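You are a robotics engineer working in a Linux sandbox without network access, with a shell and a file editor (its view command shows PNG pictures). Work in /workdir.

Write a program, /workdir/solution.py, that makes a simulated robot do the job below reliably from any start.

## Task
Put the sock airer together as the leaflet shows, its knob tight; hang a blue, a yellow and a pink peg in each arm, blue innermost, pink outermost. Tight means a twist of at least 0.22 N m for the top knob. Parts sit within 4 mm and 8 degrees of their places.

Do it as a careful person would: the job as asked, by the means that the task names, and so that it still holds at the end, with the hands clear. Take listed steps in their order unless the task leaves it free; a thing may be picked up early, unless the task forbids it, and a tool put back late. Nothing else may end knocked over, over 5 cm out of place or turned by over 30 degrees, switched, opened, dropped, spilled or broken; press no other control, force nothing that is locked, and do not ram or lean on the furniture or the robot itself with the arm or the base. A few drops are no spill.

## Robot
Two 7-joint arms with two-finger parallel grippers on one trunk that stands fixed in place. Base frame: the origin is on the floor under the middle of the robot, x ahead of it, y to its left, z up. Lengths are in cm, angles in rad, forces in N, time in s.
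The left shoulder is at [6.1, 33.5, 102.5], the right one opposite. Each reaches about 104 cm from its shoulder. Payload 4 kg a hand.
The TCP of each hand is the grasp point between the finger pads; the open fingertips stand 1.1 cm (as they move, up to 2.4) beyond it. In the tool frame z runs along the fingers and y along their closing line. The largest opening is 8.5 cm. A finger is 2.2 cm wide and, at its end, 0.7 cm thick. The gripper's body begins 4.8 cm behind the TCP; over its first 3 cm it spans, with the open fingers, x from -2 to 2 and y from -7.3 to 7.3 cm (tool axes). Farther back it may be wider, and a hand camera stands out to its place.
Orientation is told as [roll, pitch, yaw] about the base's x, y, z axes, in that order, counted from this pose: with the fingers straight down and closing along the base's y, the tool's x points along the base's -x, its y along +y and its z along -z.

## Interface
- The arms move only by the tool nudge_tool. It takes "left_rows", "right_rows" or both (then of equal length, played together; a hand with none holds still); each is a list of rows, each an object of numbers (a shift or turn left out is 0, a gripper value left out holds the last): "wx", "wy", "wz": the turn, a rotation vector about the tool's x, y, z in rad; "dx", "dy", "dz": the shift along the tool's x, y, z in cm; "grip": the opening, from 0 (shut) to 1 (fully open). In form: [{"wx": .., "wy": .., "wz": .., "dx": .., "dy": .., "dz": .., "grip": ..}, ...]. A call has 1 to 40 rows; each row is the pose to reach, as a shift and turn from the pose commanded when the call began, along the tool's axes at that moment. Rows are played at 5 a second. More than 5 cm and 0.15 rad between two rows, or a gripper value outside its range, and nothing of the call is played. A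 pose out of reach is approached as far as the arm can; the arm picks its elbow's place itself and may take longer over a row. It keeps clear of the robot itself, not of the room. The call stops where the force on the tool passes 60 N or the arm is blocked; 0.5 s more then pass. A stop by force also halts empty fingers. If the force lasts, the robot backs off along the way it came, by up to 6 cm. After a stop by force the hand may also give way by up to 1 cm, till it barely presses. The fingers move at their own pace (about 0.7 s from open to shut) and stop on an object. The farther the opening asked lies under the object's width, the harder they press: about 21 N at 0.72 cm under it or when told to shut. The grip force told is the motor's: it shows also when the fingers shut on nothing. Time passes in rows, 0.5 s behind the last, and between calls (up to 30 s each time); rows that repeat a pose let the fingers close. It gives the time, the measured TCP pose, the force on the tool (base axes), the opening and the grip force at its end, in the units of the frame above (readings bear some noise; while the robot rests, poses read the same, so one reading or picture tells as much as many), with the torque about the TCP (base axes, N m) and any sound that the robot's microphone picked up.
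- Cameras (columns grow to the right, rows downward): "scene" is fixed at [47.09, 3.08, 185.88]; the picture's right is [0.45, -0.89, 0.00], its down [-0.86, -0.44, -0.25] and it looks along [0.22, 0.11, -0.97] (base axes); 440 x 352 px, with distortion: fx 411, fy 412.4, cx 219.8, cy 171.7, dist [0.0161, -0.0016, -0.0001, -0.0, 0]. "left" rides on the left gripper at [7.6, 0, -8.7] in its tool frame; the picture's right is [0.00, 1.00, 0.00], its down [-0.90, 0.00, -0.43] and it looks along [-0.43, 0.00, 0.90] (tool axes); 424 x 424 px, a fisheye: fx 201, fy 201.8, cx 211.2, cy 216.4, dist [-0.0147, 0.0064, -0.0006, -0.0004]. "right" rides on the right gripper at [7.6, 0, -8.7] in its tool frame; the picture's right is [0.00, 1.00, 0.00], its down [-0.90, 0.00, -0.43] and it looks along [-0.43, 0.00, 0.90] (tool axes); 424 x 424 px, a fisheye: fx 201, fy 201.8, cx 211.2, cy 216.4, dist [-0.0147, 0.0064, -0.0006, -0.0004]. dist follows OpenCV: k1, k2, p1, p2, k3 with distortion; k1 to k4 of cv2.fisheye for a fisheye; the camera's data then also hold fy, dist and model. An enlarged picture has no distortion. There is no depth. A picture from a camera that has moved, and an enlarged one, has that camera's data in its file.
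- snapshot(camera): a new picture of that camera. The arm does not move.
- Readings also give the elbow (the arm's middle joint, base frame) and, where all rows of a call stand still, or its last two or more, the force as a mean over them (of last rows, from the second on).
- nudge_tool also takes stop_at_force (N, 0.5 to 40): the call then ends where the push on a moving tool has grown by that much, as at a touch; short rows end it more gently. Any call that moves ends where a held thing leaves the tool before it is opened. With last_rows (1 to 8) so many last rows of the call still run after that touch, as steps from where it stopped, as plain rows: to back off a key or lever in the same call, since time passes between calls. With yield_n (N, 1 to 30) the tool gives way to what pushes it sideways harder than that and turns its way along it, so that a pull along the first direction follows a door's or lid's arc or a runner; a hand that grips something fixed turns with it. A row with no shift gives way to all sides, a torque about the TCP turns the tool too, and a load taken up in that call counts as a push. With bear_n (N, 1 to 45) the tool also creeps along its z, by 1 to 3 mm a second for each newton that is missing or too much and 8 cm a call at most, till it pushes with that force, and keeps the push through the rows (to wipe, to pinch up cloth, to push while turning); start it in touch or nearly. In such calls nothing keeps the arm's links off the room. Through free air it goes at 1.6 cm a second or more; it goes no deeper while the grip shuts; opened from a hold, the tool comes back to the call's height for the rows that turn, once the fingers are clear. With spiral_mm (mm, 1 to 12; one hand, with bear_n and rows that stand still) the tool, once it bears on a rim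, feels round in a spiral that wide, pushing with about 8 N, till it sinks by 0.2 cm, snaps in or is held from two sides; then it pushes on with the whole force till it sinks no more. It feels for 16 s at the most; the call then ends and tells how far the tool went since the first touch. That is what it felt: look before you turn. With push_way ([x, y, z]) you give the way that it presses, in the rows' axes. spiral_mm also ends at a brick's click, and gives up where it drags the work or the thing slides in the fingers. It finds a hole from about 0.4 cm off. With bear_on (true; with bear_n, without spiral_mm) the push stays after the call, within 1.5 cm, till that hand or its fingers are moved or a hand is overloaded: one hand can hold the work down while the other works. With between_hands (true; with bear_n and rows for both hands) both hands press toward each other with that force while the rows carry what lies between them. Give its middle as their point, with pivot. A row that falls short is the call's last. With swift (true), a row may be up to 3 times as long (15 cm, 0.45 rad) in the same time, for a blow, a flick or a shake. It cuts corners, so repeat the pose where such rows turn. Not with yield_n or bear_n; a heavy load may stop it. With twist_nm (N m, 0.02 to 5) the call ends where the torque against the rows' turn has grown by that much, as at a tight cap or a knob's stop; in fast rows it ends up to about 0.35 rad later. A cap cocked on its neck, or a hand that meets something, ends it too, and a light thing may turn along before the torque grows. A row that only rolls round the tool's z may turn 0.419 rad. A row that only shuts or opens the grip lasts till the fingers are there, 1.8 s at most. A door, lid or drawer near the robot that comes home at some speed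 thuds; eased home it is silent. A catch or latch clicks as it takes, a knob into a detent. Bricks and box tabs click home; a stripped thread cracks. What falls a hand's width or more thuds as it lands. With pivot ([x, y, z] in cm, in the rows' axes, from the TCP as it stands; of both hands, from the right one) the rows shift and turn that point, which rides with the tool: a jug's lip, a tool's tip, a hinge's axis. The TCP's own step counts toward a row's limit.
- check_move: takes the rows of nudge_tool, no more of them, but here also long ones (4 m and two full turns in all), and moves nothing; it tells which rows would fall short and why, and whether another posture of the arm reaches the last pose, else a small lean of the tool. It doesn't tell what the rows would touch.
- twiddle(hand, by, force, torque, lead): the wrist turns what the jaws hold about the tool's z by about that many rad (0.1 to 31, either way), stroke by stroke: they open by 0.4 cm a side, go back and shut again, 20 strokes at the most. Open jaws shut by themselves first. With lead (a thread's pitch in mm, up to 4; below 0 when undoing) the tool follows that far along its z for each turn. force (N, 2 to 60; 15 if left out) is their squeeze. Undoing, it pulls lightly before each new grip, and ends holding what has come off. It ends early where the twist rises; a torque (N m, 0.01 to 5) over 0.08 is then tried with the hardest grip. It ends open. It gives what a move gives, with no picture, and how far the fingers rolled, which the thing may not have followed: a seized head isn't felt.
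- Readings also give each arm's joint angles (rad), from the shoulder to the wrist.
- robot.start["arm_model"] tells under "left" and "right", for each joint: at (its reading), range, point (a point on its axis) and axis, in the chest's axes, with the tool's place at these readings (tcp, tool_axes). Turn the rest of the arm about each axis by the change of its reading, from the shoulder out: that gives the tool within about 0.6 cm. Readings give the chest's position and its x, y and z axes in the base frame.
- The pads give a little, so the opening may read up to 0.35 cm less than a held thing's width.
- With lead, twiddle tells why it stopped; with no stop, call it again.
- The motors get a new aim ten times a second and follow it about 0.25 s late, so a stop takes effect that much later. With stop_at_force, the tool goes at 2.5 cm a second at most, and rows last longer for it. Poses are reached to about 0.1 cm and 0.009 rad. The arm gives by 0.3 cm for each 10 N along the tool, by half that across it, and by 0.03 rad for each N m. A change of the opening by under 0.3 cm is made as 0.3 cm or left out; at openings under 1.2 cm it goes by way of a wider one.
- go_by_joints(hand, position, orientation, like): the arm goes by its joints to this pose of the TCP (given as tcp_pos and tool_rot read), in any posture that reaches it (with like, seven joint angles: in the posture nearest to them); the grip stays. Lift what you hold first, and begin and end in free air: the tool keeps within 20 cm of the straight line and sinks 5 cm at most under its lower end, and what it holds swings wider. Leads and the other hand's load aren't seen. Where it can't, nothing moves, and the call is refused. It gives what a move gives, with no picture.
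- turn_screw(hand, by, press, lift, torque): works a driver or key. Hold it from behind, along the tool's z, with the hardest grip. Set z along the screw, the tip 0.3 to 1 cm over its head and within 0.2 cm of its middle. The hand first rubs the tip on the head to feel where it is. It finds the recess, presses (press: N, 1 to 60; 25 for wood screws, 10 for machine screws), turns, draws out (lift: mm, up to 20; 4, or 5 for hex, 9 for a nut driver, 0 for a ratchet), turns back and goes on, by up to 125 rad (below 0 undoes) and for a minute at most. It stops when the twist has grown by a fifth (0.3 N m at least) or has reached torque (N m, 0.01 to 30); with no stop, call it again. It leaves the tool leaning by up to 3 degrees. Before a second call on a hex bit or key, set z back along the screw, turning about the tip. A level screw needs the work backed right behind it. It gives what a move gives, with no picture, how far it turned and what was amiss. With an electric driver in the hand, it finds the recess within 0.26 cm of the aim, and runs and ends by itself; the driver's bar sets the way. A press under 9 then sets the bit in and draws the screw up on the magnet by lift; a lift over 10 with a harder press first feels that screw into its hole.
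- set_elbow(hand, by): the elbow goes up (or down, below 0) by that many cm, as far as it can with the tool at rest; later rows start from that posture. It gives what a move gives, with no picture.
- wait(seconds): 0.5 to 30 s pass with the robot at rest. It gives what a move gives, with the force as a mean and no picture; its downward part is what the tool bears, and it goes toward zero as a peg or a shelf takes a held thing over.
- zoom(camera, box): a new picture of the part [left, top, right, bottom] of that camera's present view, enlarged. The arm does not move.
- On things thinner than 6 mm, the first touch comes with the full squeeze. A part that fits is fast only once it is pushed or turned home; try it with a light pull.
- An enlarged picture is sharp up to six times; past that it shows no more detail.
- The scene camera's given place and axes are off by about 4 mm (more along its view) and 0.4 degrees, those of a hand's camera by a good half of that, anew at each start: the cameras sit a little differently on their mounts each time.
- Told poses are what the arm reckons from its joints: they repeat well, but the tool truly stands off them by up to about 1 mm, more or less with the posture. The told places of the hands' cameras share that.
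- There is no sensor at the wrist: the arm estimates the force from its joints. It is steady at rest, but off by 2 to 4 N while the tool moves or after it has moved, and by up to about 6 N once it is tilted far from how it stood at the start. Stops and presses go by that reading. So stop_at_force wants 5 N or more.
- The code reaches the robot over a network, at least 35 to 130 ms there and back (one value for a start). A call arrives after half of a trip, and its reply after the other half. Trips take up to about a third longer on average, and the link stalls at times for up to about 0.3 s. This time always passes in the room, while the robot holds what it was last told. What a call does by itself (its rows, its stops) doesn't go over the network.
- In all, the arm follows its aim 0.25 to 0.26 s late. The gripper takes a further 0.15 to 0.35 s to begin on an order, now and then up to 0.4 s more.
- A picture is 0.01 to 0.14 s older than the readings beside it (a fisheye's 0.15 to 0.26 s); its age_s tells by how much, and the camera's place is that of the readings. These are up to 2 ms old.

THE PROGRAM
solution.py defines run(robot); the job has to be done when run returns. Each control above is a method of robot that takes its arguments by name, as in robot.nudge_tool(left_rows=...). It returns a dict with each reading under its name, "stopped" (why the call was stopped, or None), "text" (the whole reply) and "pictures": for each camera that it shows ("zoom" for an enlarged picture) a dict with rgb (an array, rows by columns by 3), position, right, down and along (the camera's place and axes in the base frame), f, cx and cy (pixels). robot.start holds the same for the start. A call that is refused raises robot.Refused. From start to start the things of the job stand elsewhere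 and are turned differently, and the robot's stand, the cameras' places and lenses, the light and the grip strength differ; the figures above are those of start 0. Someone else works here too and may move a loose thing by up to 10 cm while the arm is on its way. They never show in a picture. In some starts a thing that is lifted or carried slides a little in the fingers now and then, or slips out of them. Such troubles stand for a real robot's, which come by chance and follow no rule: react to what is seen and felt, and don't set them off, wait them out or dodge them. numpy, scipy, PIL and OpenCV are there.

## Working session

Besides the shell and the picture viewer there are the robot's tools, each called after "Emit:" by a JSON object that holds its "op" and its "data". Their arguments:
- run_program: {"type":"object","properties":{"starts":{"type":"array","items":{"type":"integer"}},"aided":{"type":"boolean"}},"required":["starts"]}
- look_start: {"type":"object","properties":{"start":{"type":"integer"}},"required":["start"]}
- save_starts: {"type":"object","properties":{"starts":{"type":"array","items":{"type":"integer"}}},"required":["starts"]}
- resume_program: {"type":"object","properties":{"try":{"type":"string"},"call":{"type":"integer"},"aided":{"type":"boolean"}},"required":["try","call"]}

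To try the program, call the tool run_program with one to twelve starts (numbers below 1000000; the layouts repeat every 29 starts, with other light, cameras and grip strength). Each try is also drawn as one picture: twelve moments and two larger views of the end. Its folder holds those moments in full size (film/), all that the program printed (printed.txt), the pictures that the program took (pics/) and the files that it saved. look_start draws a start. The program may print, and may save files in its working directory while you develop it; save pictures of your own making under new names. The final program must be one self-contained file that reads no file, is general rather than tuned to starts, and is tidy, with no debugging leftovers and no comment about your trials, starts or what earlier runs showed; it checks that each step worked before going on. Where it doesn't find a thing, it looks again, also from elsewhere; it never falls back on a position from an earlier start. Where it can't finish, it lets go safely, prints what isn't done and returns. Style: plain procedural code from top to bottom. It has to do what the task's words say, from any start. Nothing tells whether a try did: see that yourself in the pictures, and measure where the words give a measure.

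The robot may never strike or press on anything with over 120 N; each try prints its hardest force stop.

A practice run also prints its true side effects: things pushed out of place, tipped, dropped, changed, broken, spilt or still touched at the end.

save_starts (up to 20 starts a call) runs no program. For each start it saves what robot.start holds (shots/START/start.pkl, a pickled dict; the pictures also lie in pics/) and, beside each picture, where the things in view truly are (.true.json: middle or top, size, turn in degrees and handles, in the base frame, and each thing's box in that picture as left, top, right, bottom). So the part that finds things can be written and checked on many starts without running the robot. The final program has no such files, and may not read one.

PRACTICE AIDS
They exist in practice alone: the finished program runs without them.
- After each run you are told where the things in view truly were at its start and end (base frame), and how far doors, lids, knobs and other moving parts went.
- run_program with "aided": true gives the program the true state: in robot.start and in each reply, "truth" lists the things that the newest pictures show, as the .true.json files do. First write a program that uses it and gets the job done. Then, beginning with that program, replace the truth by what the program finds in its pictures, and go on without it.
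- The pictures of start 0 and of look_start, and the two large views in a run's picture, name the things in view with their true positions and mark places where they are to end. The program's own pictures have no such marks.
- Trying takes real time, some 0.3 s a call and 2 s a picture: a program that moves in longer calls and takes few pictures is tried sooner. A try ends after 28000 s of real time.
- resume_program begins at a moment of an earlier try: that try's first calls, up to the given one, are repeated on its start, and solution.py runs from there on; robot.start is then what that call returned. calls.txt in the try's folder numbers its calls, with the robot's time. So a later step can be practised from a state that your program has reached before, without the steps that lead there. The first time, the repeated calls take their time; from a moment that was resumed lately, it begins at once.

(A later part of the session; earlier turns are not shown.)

```bash
cd /workdir; cat src/00_head.py src/10_models.py src/12_parts.py
```

```text
"""Builds the sock airer: post, hub, four arms, knob, then the blue, yellow and pink pegs.

Parts are found by colour in the scene camera and measured by fitting their edges in the
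hand cameras. Lengths are in cm; a pose is a 4 x 4 matrix in the base frame.
"""
import collections
import itertools

import cv2
import numpy as np
from scipy.spatial.transform import Rotation

HANDS = ("left", "right")
OTHER = {"left": "right", "right": "left"}
X, Y, Z = np.eye(3)
DOWN = np.diag([-1.0, 1.0, -1.0])
DEG = np.pi / 180
NO_BOXES = np.zeros((0, 15))

SIDE = {"left": 1, "right": -1}
SHOULDER = {hand: np.array([6.1, 33.5 * SIDE[hand], 102.5]) for hand in HANDS}
UPPER_ARM, FOREARM, WRIST_TO_TOOL = 42.1, 31.4, 30.95
STRETCH = 71.3
GIVE = 0.08  # how far the arm yields to each newton
FULL_OPENING = 8.5
TABLE = 72.0
BOARD = TABLE + 0.9
ARMS_TOP = TABLE + 18.7

# What is known of the robot and of the things on the table.
state = {}
Match = collections.namedtuple("Match", "evidence share pose")


class Setback(Exception):
    """A step did not work; the caller looks again and tries anew."""


# ---------------------------------------------------------------- geometry

def unit(v):
    v = np.asarray(v, float)
    return v / (np.linalg.norm(v, axis=-1, keepdims=True) + 1e-12)


def length(v):
    return np.linalg.norm(v, axis=-1)


def turn(vector):
    return cv2.Rodrigues(np.asarray(vector, float))[0]


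def turn_vector(rotation):
    return Rotation.from_matrix(rotation).as_rotvec()


def turn_onto(a, b):
    """The shortest turn, as a vector, that takes direction a to direction b."""
    axis = np.cross(a, b)
    return unit(axis) * np.arctan2(length(axis), a @ b)


def pose(position=(0, 0, 0), rotation=np.eye(3)):
    result = np.eye(4)
    result[:3, :3] = rotation
    result[:3, 3] = position
    return result


def spin(angle):
    return pose(rotation=turn(Z * angle))


def inverse(poses):
    return np.linalg.inv(poses)


def shifted(poses, offset):
    result = np.array(poses)
    result[..., :3, 3] += offset
    return result


def apply(frame, points):
    return np.asarray(points, float) @ frame[:3, :3].T + frame[:3, 3]


def turned_about(frame, vector, where):
    """A pose, turned about a frame's origin by a vector in that frame's axes."""
    return frame @ pose(rotation=turn(vector)) @ inverse(frame) @ where


def blend(a, b, share):
    rotation = a[:3, :3] @ turn(share * turn_vector(a[:3, :3].T @ b[:3, :3]))
    return pose(a[:3, 3] + share * (b[:3, 3] - a[:3, 3]), rotation)


def apart(a, b):
    """Distance and angle between two poses."""
    cosine = (np.trace(a[:3, :3].T @ b[:3, :3]) - 1) / 2
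    return length(a[:3, 3] - b[:3, 3]), np.arccos(np.clip(cosine, -1, 1))


def boxes(*spans):
    """Boxes from (x0, x1, y0, y1, z0, z1); each is a row of middle, half sizes and axes."""
    spans = np.array(spans, float).reshape(-1, 3, 2)
    half = np.abs(spans[..., 1] - spans[..., 0]) / 2
    return np.c_[spans.mean(2), half, np.tile(np.eye(3).ravel(), (len(spans), 1))]


def placed(frames, solids):
    """The boxes moved into a frame, or into each of several."""
    frames = np.reshape(frames, (-1, 4, 4))
    turns = frames[:, :3, :3].transpose(0, 2, 1)
    middles = solids[:, :3] @ turns + frames[:, None, :3, 3]
    axes = solids[:, 6:].reshape(-1, 3) @ turns
    return np.c_[middles.reshape(-1, 3), np.tile(solids[:, 3:6], (len(frames), 1)), axes.reshape(-1, 9)]


def grown(solids, margin):
    return np.c_[solids[:, :3], solids[:, 3:6] + margin, solids[:, 6:]]


def corners(solids):
    signs = np.array(list(itertools.product((-1, 1), repeat=3)))
    return solids[:, None, :3] + (signs * solids[:, None, 3:6]) @ solids[:, 6:].reshape(-1, 3, 3)


def gaps(first, second, enough):
    """For each of the first boxes, its least gap to the second ones; below 0 where they overlap."""
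    if len(first) > 2000:
        return np.concatenate([gaps(some, second, enough) for some in np.array_split(first, len(first) // 1000)])
    offsets = first[None, :, :3] - second[:, None, :3]
    local = offsets @ second[:, 6:].reshape(-1, 3, 3).transpose(0, 2, 1)
    rough = length(np.maximum(np.abs(local) - second[:, None, 3:6], 0)) - length(first[:, 3:6])
    j, i = np.nonzero(rough < enough)
    a, b = first[i, 6:].reshape(-1, 3, 3), second[j, 6:].reshape(-1, 3, 3)
    axes = np.concatenate([a, b, unit(np.cross(a[:, :, None], b[:, None]).reshape(-1, 9, 3))], 1)
    spaces = np.abs(axes @ offsets[j, i, :, None])
    spaces -= np.abs(axes @ a.transpose(0, 2, 1)) @ first[i, 3:6, None]
    spaces -= np.abs(axes @ b.transpose(0, 2, 1)) @ second[j, 3:6, None]
    result = np.full(len(first), float(enough))
    np.minimum.at(result, i, np.where(length(axes) > 0.5, spaces[..., 0], -np.inf).max(1))
    return result


def clearance(first, second, enough=4.0):
    return gaps(first, second, enough).min(initial=enough)


def hidden(points, eye, solids):
    """Which of the points have a box between them and the eye."""
    if not len(solids) or not len(points):
        return np.zeros(len(points), bool)
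    axes = solids[:, 6:].reshape(-1, 3, 3).transpose(0, 2, 1)
    start = (points[None] - solids[:, None, :3]) @ axes
    way = (eye - points)[None] @ axes + 1e-9
    reach = solids[:, None, 3:6] / np.abs(way)
    enter = (-start / way - reach).max(2)
    leave = (-start / way + reach).min(2)
    return ((enter < leave) & (leave > 0) & (enter < 1)).any(0)


# ---------------------------------------------------------------- shapes of the parts

def rectangle(half_x, half_y, z, x=0.0, y=0.0):
    return np.array([(1, -1, 0), (1, 1, 0), (-1, 1, 0), (-1, -1, 0)]) * (half_x, half_y, 0) + (x, y, z)


def circle(radius, z, count=24, lobes=0.0):
    angles = (np.arange(count) + 0.5) * 2 * np.pi / count
    radii = radius + lobes * np.cos(6 * angles)
    return np.c_[radii * np.cos(angles), radii * np.sin(angles), np.full(count, z)]


def edge(start, end, face_a, face_b, rounding):
    """Samples of one edge; each is a row of point, stretch of edge, both faces' normals and rounding."""
    size = length(end - start)
    count = max(int(round(4.5 * size ** 0.65)), 1) if size > 0.6 else 1
    points = start + (end - start) * ((np.arange(count) + 0.8) / (count + 0.6))[:, None]
    return np.c_[points, np.tile(np.r_[(end - start) / count, face_a, face_b, rounding], (count, 1))]


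def loft(rings, rounding=0.0, ribs=True, skip=()):
    """The edges of a body that joins the rings, lowest first, less the rings in skip."""
    rings = np.array(rings)
    nexts = np.roll(rings, -1, 1)
    walls = unit(np.cross(nexts[:-1] - rings[:-1], rings[1:] - rings[:-1]))
    faces = np.concatenate([[walls[0] * 0 - Z], walls, [walls[0] * 0 + Z]])
    edges = []
    for level, corner in np.ndindex(rings.shape[:2]):
        here = rings[level, corner]
        if level not in skip:
            edges.append(edge(here, nexts[level, corner], *faces[level:level + 2, corner], rounding))
        if ribs and level < len(walls):
            sides = walls[level, corner - 1], walls[level, corner]
            edges.append(edge(here, rings[level + 1, corner], *sides, rounding))
    return np.concatenate(edges)


def rim(ring, face):
    """The edges of a hole's mouth."""
    return np.concatenate([edge(a, b, face, face, 0.0) for a, b in zip(ring, np.roll(ring, -1, 0))])


def block(half_x, half_y, low, high, rounding=0.0, x=0.0, y=0.0, skip=()):
    rings = [rectangle(half_x - rounding, half_y - rounding, z, x, y) for z in (low + rounding, high - rounding)]
    return loft(rings, rounding, skip=skip)


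def shape(edges, solids, inset=0.05):
    """A part's edges, the boxes that it fills, and slightly smaller ones that block the view."""
    edges = np.concatenate(edges)
    middle = (edges[:, :3].min(0) + edges[:, :3].max(0)) / 2
    return {"edges": edges, "solids": solids, "core": grown(solids, -inset), "middle": middle,
            "radius": length(edges[:, :3] - middle).max()}


def foot_shape():
    disc = loft([circle(7.0, 0.5, 60), circle(7.0, 1.3, 60)], 0.5, ribs=False)
    edges = [disc, block(1.59, 1.59, 2.2, 5.2, skip=(0,)), rim(rectangle(0.83, 0.83, 5.2), Z)]
    plates = [placed(spin(angle), boxes((-7, 7, -2.9, 2.9, 0, 1.8))) for angle in np.arange(4) * np.pi / 4]
    result = shape(edges, np.concatenate([boxes((-1.6, 1.6, -1.6, 1.6, 0, 5.2))] + plates))
    result["core"][1:, 3:5] *= 0.8
    return result


def post_shape():
    body = loft([rectangle(0.62, 0.62, 0), rectangle(0.8, 0.8, 0.3), rectangle(0.8, 0.8, 13.5)])
    spigot = loft([rectangle(0.5, 0.5, 13.5), rectangle(0.5, 0.5, 15.3), rectangle(0.39, 0.39, 15.7)], skip=(0,))
    stud = loft([rectangle(0.001, 0.001, 15.8), rectangle(0.001, 0.001, 17.7)], 0.38, skip=(0, 1))
    crown = loft([circle(0.38, 17, 12), circle(0.38, 17.8, 12), circle(0.3, 17.9, 12)], ribs=False, skip=(0,))
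    solids = boxes((-0.8, 0.8, -0.8, 0.8, 0.2, 13.5), (-0.5, 0.5, -0.5, 0.5, 13, 15.3),
                   (-0.32, 0.32, -0.32, 0.32, 15, 17.9))
    return shape([body, rim(rectangle(0.5, 0.5, 13.5), Z), spigot, stud, crown], solids)


def hub_shape():
    holes = [(0.51, 0, 0), (0.53, 1.9, 0), (0.53, -1.9, 0), (0.53, 0, 1.9), (0.53, 0, -1.9)]
    rims = [rim(rectangle(half, half, 1.1 * side, x, y), side * Z) for half, x, y in holes for side in (1, -1)]
    return shape([block(2.8, 2.8, -1.1, 1.1)] + rims, boxes((-2.8, 2.8, -2.8, 2.8, -1.1, 1.1)))


def arm_shape():
    rims = [rim(rectangle(0.75, 0.5, 0.4 * side, x), side * Z) for x in SLOTS.values() for side in (1, -1)]
    rings = [rectangle(half, half, z, TENON) for half, z in ((0.4, -2.4), (0.51, -2.15), (0.51, -0.4))]
    solids = boxes((-6.8, 6.8, -1.1, 1.1, -0.4, 0.4), (TENON - 0.5, TENON + 0.5, -0.5, 0.5, -2.3, 0))
    return shape([block(6.8, 1.1, -0.4, 0.4, 0.08), loft(rings, skip=(2,))] + rims, solids)


def knob_shape():
    base = loft([circle(2.0, z, 48, 0.09) for z in (0, 1)], ribs=False, skip=(1,))
    top = loft([circle(1.9, z, 48, 0.09) for z in (0, 1.5)], 0.1, ribs=False, skip=(0,))
    flanks = loft([circle(1.85, z, 48, 0.09) for z in (0, 1.45)], 0.15, skip=(0, 1))
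    plates = [placed(spin(angle), boxes((-1.05, 1.05, -1.9, 1.9, 0, 1.6))) for angle in np.arange(3) * np.pi / 3]
    return shape([base, top, flanks, rim(circle(0.5, 0, 12), -Z)], np.concatenate(plates + [boxes((-1, 1, -1, 1, 0, 2.2))]), 0.2)


def peg_shape():
    shank = loft([rectangle(0.54, 0.45, -6), rectangle(0.7, 0.45, -5.05), rectangle(0.7, 0.45, -1.4)], skip=(1, 2))
    solids = boxes((-1, 1, -0.7, 0.7, -1.4, 0), (-0.65, 0.65, -0.45, 0.45, -6, 0))
    return shape([block(1, 0.7, -1.4, 0, 0.22), shank], solids, 0.12)


def blocks_shape(*spans):
    edges = [block((x1 - x0) / 2, (y1 - y0) / 2, z0, z1, 0, (x0 + x1) / 2, (y0 + y1) / 2)
             for x0, x1, y0, y1, z0, z1 in spans]
    return shape(edges, boxes(*spans))


def fingers_shape():
    """The outline of the open gripper as its camera sees it."""
    lines = np.array([[(-1.1, 4.285, -2.6), (-1.1, 4.285, 0.5)], [(1.1, 4.95, -2.6), (1.1, 4.95, 0.5)],
                      [(1.03, 4.4, 0.85), (1.03, 5.01, 0.85)], [(-0.6, 4.285, 1.1), (0.6, 4.285, 1.1)],
                      [(0.886, 0.8, -4.8), (0.886, 1.5, -4.8)], [(-1.7, 4.73, -2.55), (-1.7, 3.33, -4.1)]])
    return shape([edge(a, b, X, -X, 0) for a, b in np.r_[lines, lines * (1, -1, 1)]], NO_BOXES)


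def joined(pieces):
    """One shape from pairs of a shape and its pose."""
    edges = [np.c_[apply(where, model["edges"][:, :3]),
                   (model["edges"][:, 3:12].reshape(-1, 3, 3) @ where[:3, :3].T).reshape(-1, 9),
                   model["edges"][:, 12]] for model, where in pieces]
    return shape(edges, np.concatenate([placed(where, model["core"]) for model, where in pieces]), 0)


SLOTS = {"blue": -1.8, "yellow": 1.7, "pink": 5.2}
TENON = -6.1
SHAPES = {"foot": foot_shape(), "post": post_shape(), "hub": hub_shape(), "arm": arm_shape(),
          "knob": knob_shape(), "peg": peg_shape(), "fingers": fingers_shape(),
          "stand": blocks_shape((-1.8, 1.8, -1.8, 1.8, 0, 1.7)),
          "board": blocks_shape((-13, 13, -3.7, 29.2, -0.9, 0), (-12.25, 12.25, -1.5, 1.5, 0, 1.95),
                                (-6.85, -5.95, 5.25, 15.15, 0, 2.4), (0.25, 1.15, 5.25, 15.15, 0, 2.4))}
HOLDERS = {"peg": [pose((4.2 * k - 10.5, 0, 6)) for k in range(6)], "post": [pose((5, 22.7, 0))]}


def fingertip(opening):
    """How far the fingertips stand beyond the tool's point."""
    return 1.1 + 0.93 * (np.sqrt(5.71 ** 2 - (opening / 2 - 0.49) ** 2) - 4.30)


def hand_solids(opening, closed=None):
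    """The gripper as boxes in the tool's frame; with closed, all that it sweeps as it comes and shuts that far."""
    closed, back = (opening, 0) if closed is None else (closed, 6)
    inner, outer, tip = closed / 2, opening / 2, fingertip(closed)
    finger = boxes((-0.8, 0.8, inner, outer + 0.7, tip - 1, tip),
                   (-1.1, 1.1, inner, outer + 0.7, tip - 3.8, tip - 0.3),
                   (-0.75, 0.75, inner, outer + 1.35, tip - 4.8, tip - 0.75),
                   (-1.9, 1.9, inner, outer + 3.05, tip - 7.5, tip - 4.3))
    body = boxes((-2, 2, -6.6, 6.6, -9.5 - back, -4.8), (-3.8, 3.8, -4.3, 4.3, -15, -6.5),
                 (-4.7, 4.7, -4.7, 4.7, -35, -15), (-5.7, -3, -2, 2, -11 - back, -6.3),
                 (6.7, 10.1, -1.4, 1.4, -12 - back, -8.3), (3, 8.5, -4.6, 4.6, -19 - back, -12))
    return np.concatenate([finger, placed(spin(np.pi), finger), body])


def finger_screens(opening):
    """What the gripper hides from its own camera."""
    inner, tip = opening / 2, fingertip(opening)
    finger = boxes((-1.15, 1.15, inner + 0.1, inner + 0.8, tip - 4, tip + 0.05),
                   (-0.8, 0.8, inner + 0.1, inner + 1.4, tip - 4.8, tip - 0.6),
                   (-1.9, 1.9, inner + 0.1, inner + 3.05, tip - 7.5, tip - 4.6))
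    return np.concatenate([finger, placed(spin(np.pi), finger), boxes((-2, 2, -6.6, 6.6, -9.5, -5.35))])
```

```bash
cd /workdir; cat src/20_fit.py src/30_robot.py
```

```text
# ---------------------------------------------------------------- measuring in pictures

def project(view, points):
    local = (points - view["pose"][:3, 3]) @ view["pose"][:3, :3]
    return local[..., :2] / np.maximum(local[..., 2:], 0.1) * view["f"] + view["centre"]


def sample(image, pixels):
    pixels = pixels.astype(np.float32)
    return cv2.remap(image, pixels[..., 0], pixels[..., 1], cv2.INTER_LINEAR, borderMode=cv2.BORDER_REPLICATE)


def in_picture(view, pixels, margin=2):
    return ((pixels > margin) & (pixels < np.array(view["rgb"].shape[1::-1]) - 1 - margin)).all(-1)


def visible_edges(model, where, view):
    """Edge samples that the view shows: points, pixels, outward normals, outline flags, lengths in pixels."""
    eye = apply(inverse(where), view["pose"][:3, 3])
    points, along, face_a, face_b, rounding = np.split(model["edges"], [3, 6, 9, 12], 1)
    sight = unit(eye - points)
    facing = np.sort(np.c_[(face_a * sight).sum(1), (face_b * sight).sum(1)], 1)
    outline = facing[:, 0] < 0
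    outward = unit(np.cross(along, sight))
    outward *= np.where((outward * (face_a + face_b)).sum(1, keepdims=True) < 0, -1, 1)
    points = points + rounding * np.where(outline[:, None], outward, unit(face_a + face_b))
    keep = (facing[:, 1] > 0) & (outline | (rounding[:, 0] < 0.11) & (facing[:, 0] > 0.12))
    keep &= length(np.cross(unit(along), sight)) > 0.1
    pixels = project(view, apply(where, points))
    keep &= in_picture(view, pixels)
    keep[keep] = ~hidden(points[keep], eye, model["core"])
    keep[keep] = ~hidden(apply(where, points[keep]), view["pose"][:3, 3], view["blockers"])
    points, pixels = points[keep], pixels[keep]
    tangent = project(view, apply(where, points + along[keep])) - pixels
    normals = unit(np.c_[-tangent[:, 1], tangent[:, 0]])
    beyond = project(view, apply(where, points + 0.01 * outward[keep])) - pixels
    normals *= np.sign((normals * beyond).sum(1, keepdims=True))
    return points, pixels, normals, outline[keep], length(tangent)


def nearest_edges(image, pixels, normals, reach):
    """For each pixel, how far along its normal the likeliest image edge lies, and its strength."""
    step = 0.5 if reach < 5 else 1.0
    offsets = np.arange(-reach - 2, reach + 2.1, step)
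    line = pixels[:, None] + offsets[:, None] * normals[:, None]
    aside = np.c_[-normals[:, 1], normals[:, 0]][:, None]
    profile = sum(sample(image, line + k * aside) for k in (-2, 0, 2)) / 3
    slope = length(profile[:, 2:] - profile[:, :-2]) / (2 * step)
    left, peak, right = slope[:, :-2], slope[:, 1:-1], slope[:, 2:]
    strength = peak ** 2 / (peak ** 2 + 12) * ((peak >= left) & (peak > right))
    liking = strength * np.sqrt(peak) * np.exp(-(1.5 * offsets[2:-2] / reach) ** 2)
    best = np.arange(len(pixels)), liking.argmax(1)
    between = (right - left)[best] / (2 * np.maximum((2 * peak - left - right)[best], 1e-3))
    return offsets[2:-2][best[1]] + step * np.clip(between, -1, 1), strength[best]


def nudged(where, change):
    return where @ pose(change[:3], turn(change[3:]))


def pixel_scale(view, point):
    return view["f"] / max((point - view["pose"][:3, 3]) @ view["pose"][:3, 2], 1)


def fit(model, where, view, expected, slack, about, reaches):
    """Moves the model onto the edges in the view.

    slack tells how far it may be from the expected pose: three shifts and three turns in the frame about.
    """
    firmness = np.diag(1 / np.square(slack))
    for reach in reaches:
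        points, pixels, normals = visible_edges(model, where, view)[:3]
        if len(points) < 8:
            break
        points = apply(where, points)
        slopes = [project(view, points + 0.001 * axis) - pixels for axis in about[:3, :3].T]
        by_shift = np.stack([(slope * normals).sum(1) for slope in slopes], 1) * 1000
        rows = np.c_[by_shift, np.cross(apply(inverse(about), points), by_shift)]
        offsets, strengths = nearest_edges(view["rgb"], pixels, normals, reach)
        back = inverse(about) @ expected @ inverse(where) @ about
        pull = firmness @ np.r_[back[:3, 3], turn_vector(back[:3, :3])]
        change = np.zeros(6)
        for scale in (0.8, 0.4, 0.25, 0.25):
            weights = strengths / (1 + ((offsets - rows @ change) / (scale * reach)) ** 2) ** 2 * 0.5 / reach
            change = np.linalg.solve((rows.T * weights) @ rows + firmness, (rows.T * weights) @ offsets + pull)
        where = nudged(about, change) @ inverse(about) @ where
    return where


CLIPPED, BLEACHED = 251, 230
GREY = [(0, 0.7, 0, 0.18), (0, -0.5, 0, 0.15), (1, -0.35, 0, 0.1), (-1, 0.35, 0, 0.1)]
# Each colour is a set of bounds on log(green / red), log(blue / red) and log(green).
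COLOURS = {"mint": [(1, 0, 0, -0.06), (1, -0.6, 0, -0.09)], "blue": [(0, 0.5, 0, -0.14)],
           "pink": [(-1, 0, 0, -0.14), (-1.35, 1, 0, -0.06)], "brown": [(0, -0.7, 0, -0.36)],
           "yellow": [(1.15, -0.5, 0, -0.19), (0, -0.5, 0, -0.25)], "any": [(0, 0, 0, 1)],
           "white": GREY + [(0, 0, 0.3, -1.27)], "dark": GREY + [(0, 0, -0.3, 1.48)]}


def chroma(rgb):
    red, green, blue = np.moveaxis(np.log(rgb + 4), -1, 0)
    return np.stack([green - red, blue - red, green], -1)


def tinted(view, colour, leeway=0.0):
    """The view's picture with a fourth layer that tells, from 0 to 1, where it has that colour."""
    bounds = np.array(COLOURS[colour], np.float32)
    if "chroma" not in view:
        view["chroma"] = chroma(view["rgb"])
    margin = np.min([view["chroma"] @ bound[:3] + bound[3] for bound in bounds], 0)
    if colour == "mint":
        margin = np.maximum(margin, (view["rgb"].min(-1) - BLEACHED) / 100)
    return np.dstack([view["rgb"], np.clip((margin + leeway) / 0.08 + 0.5, 0, 1)])


def rated(model, where, view, layers):
    """A pose with the share of the model's edges that the view confirms, and their net length."""
    _, pixels, normals, outline, lengths = visible_edges(model, where, view)
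    if len(pixels) < 8:
        return Match(-np.inf, 0.0, where)
    offsets, strengths = nearest_edges(view["rgb"], pixels, normals, 2.5)
    inside, outside = sample(layers, np.array([pixels - 3 * normals, pixels + 3 * normals]))[..., 3]
    found = strengths * np.exp(-(offsets / 1.5) ** 2)
    found *= 0.2 + 0.8 * np.where(outline, inside, np.maximum(inside, outside))
    # Edges that fall on one another in the picture count once.
    pixels = pixels + offsets[:, None] * normals
    between = pixels[:, None] - pixels
    across = (between * normals).sum(2)
    along = np.abs((between * normals[:, ::-1] * (-1, 1)).sum(2))
    overlap = np.exp(-(across / 3) ** 2) * np.maximum(1 - along / lengths, 0) * (normals @ normals.T) ** 4
    weights = lengths / overlap.sum(1) / pixel_scale(view, apply(where, model["middle"]))
    evidence = weights @ (found - np.where(outline, 0.4, 0.25))
    weights *= np.where(outline, 1, 0.5)
    return Match(evidence, weights @ found / (weights.sum() + 1.5), where)


def slid(model, guess, view, layers, span):
    """The guess, shifted across the view to where colour and contrast suit it best, and a score."""
    _, pixels, normals, outline, _ = visible_edges(model, guess, view)
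    if outline.sum() < 8:
        return guess, 0.0
    scale = pixel_scale(view, apply(guess, model["middle"]))
    grain = np.clip(span / 7, 0.1, 0.35)
    steps = np.arange(-round(span / grain), round(span / grain) + 1) * grain
    shifts = np.stack(np.meshgrid(steps, steps), -1).reshape(-1, 1, 2)
    pixels, normals = (values[outline][::outline.sum() // 70 + 1] for values in (pixels, normals))
    inside, outside = (sample(layers, pixels + scale * (shifts + side * grain * normals)) for side in (-1, 1))
    contrast = np.square(inside - outside)[..., :3].sum(-1)
    scores = (inside[..., 3] * (1 - 0.5 * outside[..., 3]) * contrast / (contrast + 400)).mean(1)
    return shifted(guess, view["pose"][:3, :2] @ shifts[scores.argmax(), 0]), scores.max()


def locate(model, guesses, view, layers, span, slack, about=None):
    """The match near one of the guesses that the view bears out best."""
    def frame(where):
        return pose(apply(where, model["middle"])) if about is None else about

    def settled(start, guess):
        reach = np.clip(0.45 * pixel_scale(view, apply(start, model["middle"])), 6, 12)
        where = fit(model, start, view, guess, slack, frame(start), (reach, 0.7 * reach, 4, 2.5, 2))
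        return rated(model, where, view, layers), guess

    rough = sorted(((*slid(model, guess, view, layers, span), guess) for guess in guesses), key=lambda r: -r[1])
    results = [settled(start, guess) for start, _, guess in rough[:16]] + [settled(guesses[0], guesses[0])]
    chance = np.random.default_rng(0)
    scatter = np.minimum(slack, (0.15, 0.15, 0.3, 0.15, 0.15, 0.05))
    for kept, rounds in ((4, 3), (1, 6)):
        results = sorted(results, key=lambda result: -result[0].evidence)[:kept]
        for k in list(range(len(results))) * rounds:
            match, guess = results[k]
            jolt = nudged(frame(match.pose), chance.normal(size=6) * scatter) @ inverse(frame(match.pose))
            results[k] = max(results[k], settled(jolt @ match.pose, guess), key=lambda result: result[0].evidence)
    return results[0][0]


# ---------------------------------------------------------------- the robot

def call(name, **arguments):
    try:
        reply = getattr(state["robot"], name)(**arguments)
    except state["robot"].Refused as refusal:
        raise Setback(f"the robot refused: {refusal}") from refusal
    if "left_tcp_pos" in reply:
        state["reading"] = reply
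    return reply


def reading(hand, name):
    return np.array(state["reading"][f"{hand}_{name}"], float)


def tool(hand):
    rotation = Rotation.from_euler("xyz", reading(hand, "tool_rot")).as_matrix()
    return pose(reading(hand, "tcp_pos"), rotation @ DOWN)


def posture(hand, poses):
    """With the elbow up: the span from shoulder to wrist, the wrist's bend, its downward part, and its roll."""
    wrist = wrist_of(hand, poses)
    span = length(wrist)
    across = unit(np.cross(wrist, Z))
    cosine = np.clip((span ** 2 + FOREARM ** 2 - UPPER_ARM ** 2) / (2 * span * FOREARM), -1, 1)[..., None]
    forearm = cosine * unit(wrist) - np.sqrt(1 - cosine ** 2) * np.cross(across, unit(wrist))
    local = np.stack([np.cross(across, forearm), across, forearm], -2) @ poses[..., :3, :3]
    twist = np.arctan2(local[..., 1, 0] - local[..., 0, 1], local[..., 0, 0] + local[..., 1, 1])
    swivel = np.arctan2(-local[..., 1, 2], np.abs(local[..., 0, 2]) + 0.2)
    roll = (twist - swivel + np.pi) % (2 * np.pi) - np.pi
    return span, np.arccos(np.clip(local[..., 2, 2], -1, 1)), -local[..., 0, 2], roll


def strain(hand, poses):
    """How awkward tool poses are for the arm; infinite where they are out of its reach."""
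    span, bend, downward, roll = posture(hand, poses)
    cost = (np.maximum(span - 64, 0) / 7) ** 2 + (roll / 2.5) ** 4 + (np.maximum(bend - 1.6, 0) / 0.35) ** 2
    cost = cost + 1.5 * np.clip((0.4 - downward) / 0.4, 0, 1) * np.clip((1.2 - bend) / 0.8, 0, 1)
    # An upper arm that stands upright may flip over backward.
    cost = cost + (np.maximum(FOREARM + 7 - length(wrist_of(hand, poses) - UPPER_ARM * Z), 0) / 4) ** 2
    return np.where((span < STRETCH) & (span > 31) & (bend < 1.95) & (np.abs(roll) < 2.85), cost, np.inf)


def wrist_of(hand, poses):
    return poses[..., :3, 3] - WRIST_TO_TOOL * poses[..., :3, 2] - SHOULDER[hand]


def drawn_in(hand, goal):
    """The pose, shifted toward the shoulder as far as the arm's length asks."""
    wrist = wrist_of(hand, goal)
    excess = length(wrist[:2]) - np.sqrt(STRETCH ** 2 - 1 - wrist[2] ** 2)
    return shifted(goal, -max(excess, 0) * unit(wrist * (1, 1, 0)))


def sweep(hand, start, goal, long_way=False):
    """Closely spaced poses that take the wrist round the shoulder; the tool may roll the long way."""
    wrists = [wrist_of(hand, end) for end in (start, goal)]
    headings = [np.arctan2(wrist[1], wrist[0]) for wrist in wrists]
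    first, last = (turn(-Z * heading) @ end[:3, :3] for heading, end in zip(headings, (start, goal)))
    swing = turn_onto(first[:, 2], last[:, 2])
    roll = turn_vector((turn(swing) @ first).T @ last)[2]
    if long_way:
        roll -= np.copysign(2 * np.pi, roll)
    turning = np.hypot(length(swing), roll) + abs(headings[1] - headings[0])
    path = []
    for share in np.linspace(0, 1, int(max(apart(start, goal)[0], turning / 0.033)) + 2):
        heading, radius, height = np.array([headings, [length(wrist[:2]) for wrist in wrists],
                                            [start[2, 3], goal[2, 3]]]) @ (1 - share, share)
        rotation = turn(Z * heading) @ turn(share * swing) @ first @ turn(share * roll * Z)
        position = SHOULDER[hand] + turn(Z * heading) @ X * radius + WRIST_TO_TOOL * rotation[:, 2]
        path.append(drawn_in(hand, pose([*position[:2], height], rotation)))
    return [start] + path[1:-1] + [goal]


def thinned(path):
    """As few of the poses as the limits on a row allow."""
    kept = [path[0]]
    for here, following in zip(path[1:], path[2:]):
        distance, angle = apart(kept[-1], following)
        if distance > 4.1 or angle > 0.135:
            kept.append(here)
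    return kept[1:] + [path[-1]]


def steps(start, goal, step):
    distance, angle = apart(start, goal)
    count = int(max(distance / step, angle / 0.1)) + 1
    return [blend(start, goal, (k + 1) / count) for k in range(count)]


def rows_for(hand, path):
    moves = [inverse(state["aim"][hand]) @ goal for goal in path]
    values = [np.r_[turn_vector(move[:3, :3]), move[:3, 3]].tolist() for move in moves]
    return {f"{hand}_rows": [dict(zip(("wx", "wy", "wz", "dx", "dy", "dz"), row)) for row in values]}


def follow(hand, path, **options):
    """Plays the poses; tells whether the tool got to the last one. A lost load is a setback."""
    while path:
        part = list(itertools.takewhile(lambda goal: apart(state["aim"][hand], goal)[1] < 2.8, path[:40]))
        path = path[len(part):]
        stopped = call("nudge_tool", **rows_for(hand, part), **options)["stopped"]
        distance, angle = apart(part[-1], tool(hand))
        leeway = 1 + GIVE * options.get("stop_at_force", 0)
        arrived = not stopped and distance < leeway and angle < 0.08 * leeway
        state["aim"][hand] = part[-1] if arrived else tool(hand)
        check_load(hand)
        if not arrived:
            return False
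    return True


def check_load(hand):
    """Keeps track of a held part; a post that slides through the fingers may be caught by its spigot."""
    load, opening = state["load"][hand], reading(hand, "opening")
    if not load:
        return
    if load["part"]["kind"] == "post" and 0.5 < opening < 1.25 < load["width"]:
        tips = apply(inverse(load["hold"]), fingertip(1.0) * Z)
        load.update(width=1.0, hold=load["hold"] @ pose((tips[2] - 14) * Z))
    load["part"]["pose"] = tool(hand) @ load["hold"]
    if opening < load["width"] - 0.6:
        state["load"][hand] = None
        lose(load["part"])
        raise Setback(f"the {load['part']['name']} left the {hand} hand")


def glide(hand, path):
    """Follows poses through free air and comes to rest."""
    if not follow(hand, path + path[-1:] * 3):
        raise Setback(f"the {hand} hand did not get where it was sent")
    distance, angle = apart(state["aim"][hand], tool(hand))
    share = 1.0 if distance > 0.13 or angle > 0.01 else 0.3
    state["aim"][hand] = blend(state["aim"][hand], tool(hand), share)


def slide(hand, goal, step=2.5):
    glide(hand, steps(state["aim"][hand], goal, step))


def press(hand, goal, force, step=0.4):
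    """Moves straight toward a pose until the push has grown by force, and then eases off."""
    if follow(hand, steps(state["aim"][hand], goal, step) + [goal], stop_at_force=force):
        if apart(goal, tool(hand))[0] > 0.25:
            follow(hand, [tool(hand)] * 2)


def grip(hand, opening):
    if abs(reading(hand, "opening") - opening) > 0.25:
        call("nudge_tool", **{f"{hand}_rows": [{"grip": float(np.clip(opening / FULL_OPENING, 0, 1))}]})


def told_pose(picture):
    axes = np.array([picture["right"], picture["down"], picture["along"]]).T
    return pose(picture["position"], Rotation.from_matrix(axes).as_matrix())


def camera_pose(camera):
    told = state["mount"][camera] if camera == "scene" else tool(camera) @ state["mount"][camera]
    return told @ state["correction"][camera]


def zoom_box(camera, rays):
    """The part of the camera's own picture that holds the rays, or None."""
    lens = state["lens"][camera]
    angles = np.arctan2(length(rays[:, :2]), rays[:, 2])
    radii = angles if lens.get("model") == "fisheye" else np.tan(np.minimum(angles, 1.3))
    pixels = lens["f"] * radii[:, None] * unit(rays[:, :2]) + (lens["cx"], lens["cy"])
    low = np.maximum(np.floor(pixels.min(0)) - 1, 0)
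    high = np.minimum(np.ceil(pixels.max(0)) + 2, lens["rgb"].shape[1::-1])
    return [int(v) for v in (*low, *high)] if (high - low).min() >= 12 else None


def enlargement(camera, to_rays, columns, rows):
    """Those columns and rows of a view, from one enlarged picture; not a number where it shows nothing."""
    size = columns[1] - columns[0], rows[1] - rows[0]
    box = zoom_box(camera, np.array([(u, v, 1) for u in np.linspace(*columns, 3)
                                     for v in np.linspace(*rows, 3)]) @ to_rays.T)
    if not box:
        return np.full((size[1], size[0], 3), np.nan)
    picture = call("zoom", camera=camera, box=box)["pictures"]["zoom"]
    lens = np.c_[picture["f"] * X, picture["f"] * Y, [picture["cx"], picture["cy"], 1]]
    warp = lens @ to_rays @ np.c_[X, Y, [columns[0], rows[0], 1]]
    return cv2.warpPerspective(picture["rgb"].astype(np.float32), warp, size, borderValue=(np.nan,) * 3,
                               flags=cv2.INTER_LINEAR | cv2.WARP_INVERSE_MAP)


def sharpened(coarse, fine):
    """The fine picture's pixels at the coarse one's exposure; where they are clipped, the coarse ones fill in."""
    sound = (np.maximum(coarse, fine) < CLIPPED).all(1)
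    if not sound.any():
        return fine
    matched = fine * np.median((coarse[sound] + 1) / (fine[sound] + 1), 0)
    return np.where(fine < CLIPPED, matched, np.maximum(matched, coarse))


def look(camera, centre, radius, scale=None):
    """A view round a point, from one enlargement.

    With a scale, in pixels to the cm, it is put together from several, and faces straight down where it can.
    """
    size = 400 if scale is None else int(2 * radius * scale)
    eye = camera_pose(camera)
    sight = centre - eye[:3, 3]
    along = -Z if scale and unit(sight)[2] < -0.75 else unit(sight)
    tilt = pose(rotation=turn(turn_onto(Z, along @ eye[:3, :3])))
    f = size / (2 * radius) * (sight @ along)
    view = {"pose": eye @ tilt, "f": f, "centre": np.zeros(2), "camera": camera, "point": centre,
            "blockers": NO_BOXES}
    view["centre"] = size / 2 - project(view, centre)
    to_rays = tilt[:3, :3] @ inverse(np.c_[f * X, f * Y, [*view["centre"], 1]])
    canvas = np.full((size, size, 3), (150, 125, 95), np.float32)
    cuts = np.linspace(0, size, int(np.ceil(size / 400)) + 1).astype(int)
    tiles = list(itertools.product(zip(cuts, cuts[1:]), repeat=2)) if size > 400 else []
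    for count, (columns, rows) in enumerate([((0, size), (0, size))] + tiles):
        fresh = enlargement(camera, to_rays, columns, rows)
        seen, patch = np.isfinite(fresh[..., 0]), canvas[slice(*rows), slice(*columns)]
        patch[seen] = sharpened(patch[seen], fresh[seen]) if count else fresh[seen]
    view["rgb"] = cv2.GaussianBlur(canvas, (0, 0), 0.7) * state["gains"][camera]
    return view


def wake(robot):
    state.clear()
    state.update(robot=robot, reading=robot.start, lens={}, mount={}, correction={}, gains={})
    state.update(aim={hand: tool(hand) for hand in HANDS}, load=dict.fromkeys(HANDS), tried=[])
    for camera in ("scene",) + HANDS:
        picture = robot.start["pictures"].get(camera) or call("snapshot", camera=camera)["pictures"][camera]
        base = np.eye(4) if camera == "scene" else tool(camera)
        state["lens"][camera] = picture
        state["mount"][camera] = inverse(base) @ told_pose(picture)
        state["correction"][camera] = np.eye(4)
        state["gains"][camera] = np.ones(3, np.float32)


def facing(position, heading, lean=0.0):
    """A tool pose with the camera on the side of heading, and the fingers leaning that way."""
    return pose(position, turn(Z * (heading + np.pi)) @ turn(Y * lean) @ DOWN)


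def heading_of(hand, point):
    return np.arctan2(point[1] - SHOULDER[hand][1], point[0] - SHOULDER[hand][0])


def plain_joints(hand, goal):
    """Roughly the joint angles that reach a pose with the elbow up and the wrist unwound."""
    wrist, (span, bend, downward, roll) = wrist_of(hand, goal), posture(hand, goal)
    elbow = np.arccos(np.clip((span ** 2 - UPPER_ARM ** 2 - FOREARM ** 2) / (2 * UPPER_ARM * FOREARM), -1, 1))
    lift = np.arccos(wrist[2] / span) - np.arcsin(FOREARM * np.sin(elbow) / span)
    return np.array([-SIDE[hand] * np.arctan2(wrist[1], wrist[0]), lift, 0, elbow,
                     0, np.copysign(bend, downward + 0.1), SIDE[hand] * roll])


def is_contorted(hand):
    off = np.abs(reading(hand, "joint angles") - plain_joints(hand, tool(hand)))
    return (off[::2] > (1.5, 1.5, 2.3, 2.3)).any()


def swing_over(hand, goal):
    """Goes to a pose by the joints, into the plain posture; tells whether the tool got there."""
    angles = Rotation.from_matrix(goal[:3, :3] @ DOWN).as_euler("xyz")
    try:
        call("go_by_joints", hand=hand, position=goal[:3, 3].tolist(), orientation=angles.tolist(),
             like=plain_joints(hand, goal).tolist())
    except Setback:
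        return False
    call("wait", seconds=0.5)
    state["aim"][hand] = tool(hand)
    check_load(hand)
    distance, angle = apart(goal, tool(hand))
    return distance < 0.8 and angle < 0.05


def table_middle():
    eye = camera_pose("scene")
    return eye[:3, 3] + eye[:3, 2] * (TABLE - eye[2, 3]) / eye[2, 2]


def rest_pose(hand, outward=85 * DEG):
    heading = heading_of(hand, table_middle()) + SIDE[hand] * outward
    return facing(SHOULDER[hand] + turn(Z * heading) @ (38, 0, 4), heading)


def viewpoint(hand, point):
    """A pose from which the hand's camera overlooks the table round a point."""
    return drawn_in(hand, facing([*point[:2], 98], heading_of(hand, point), 28 * DEG))
```

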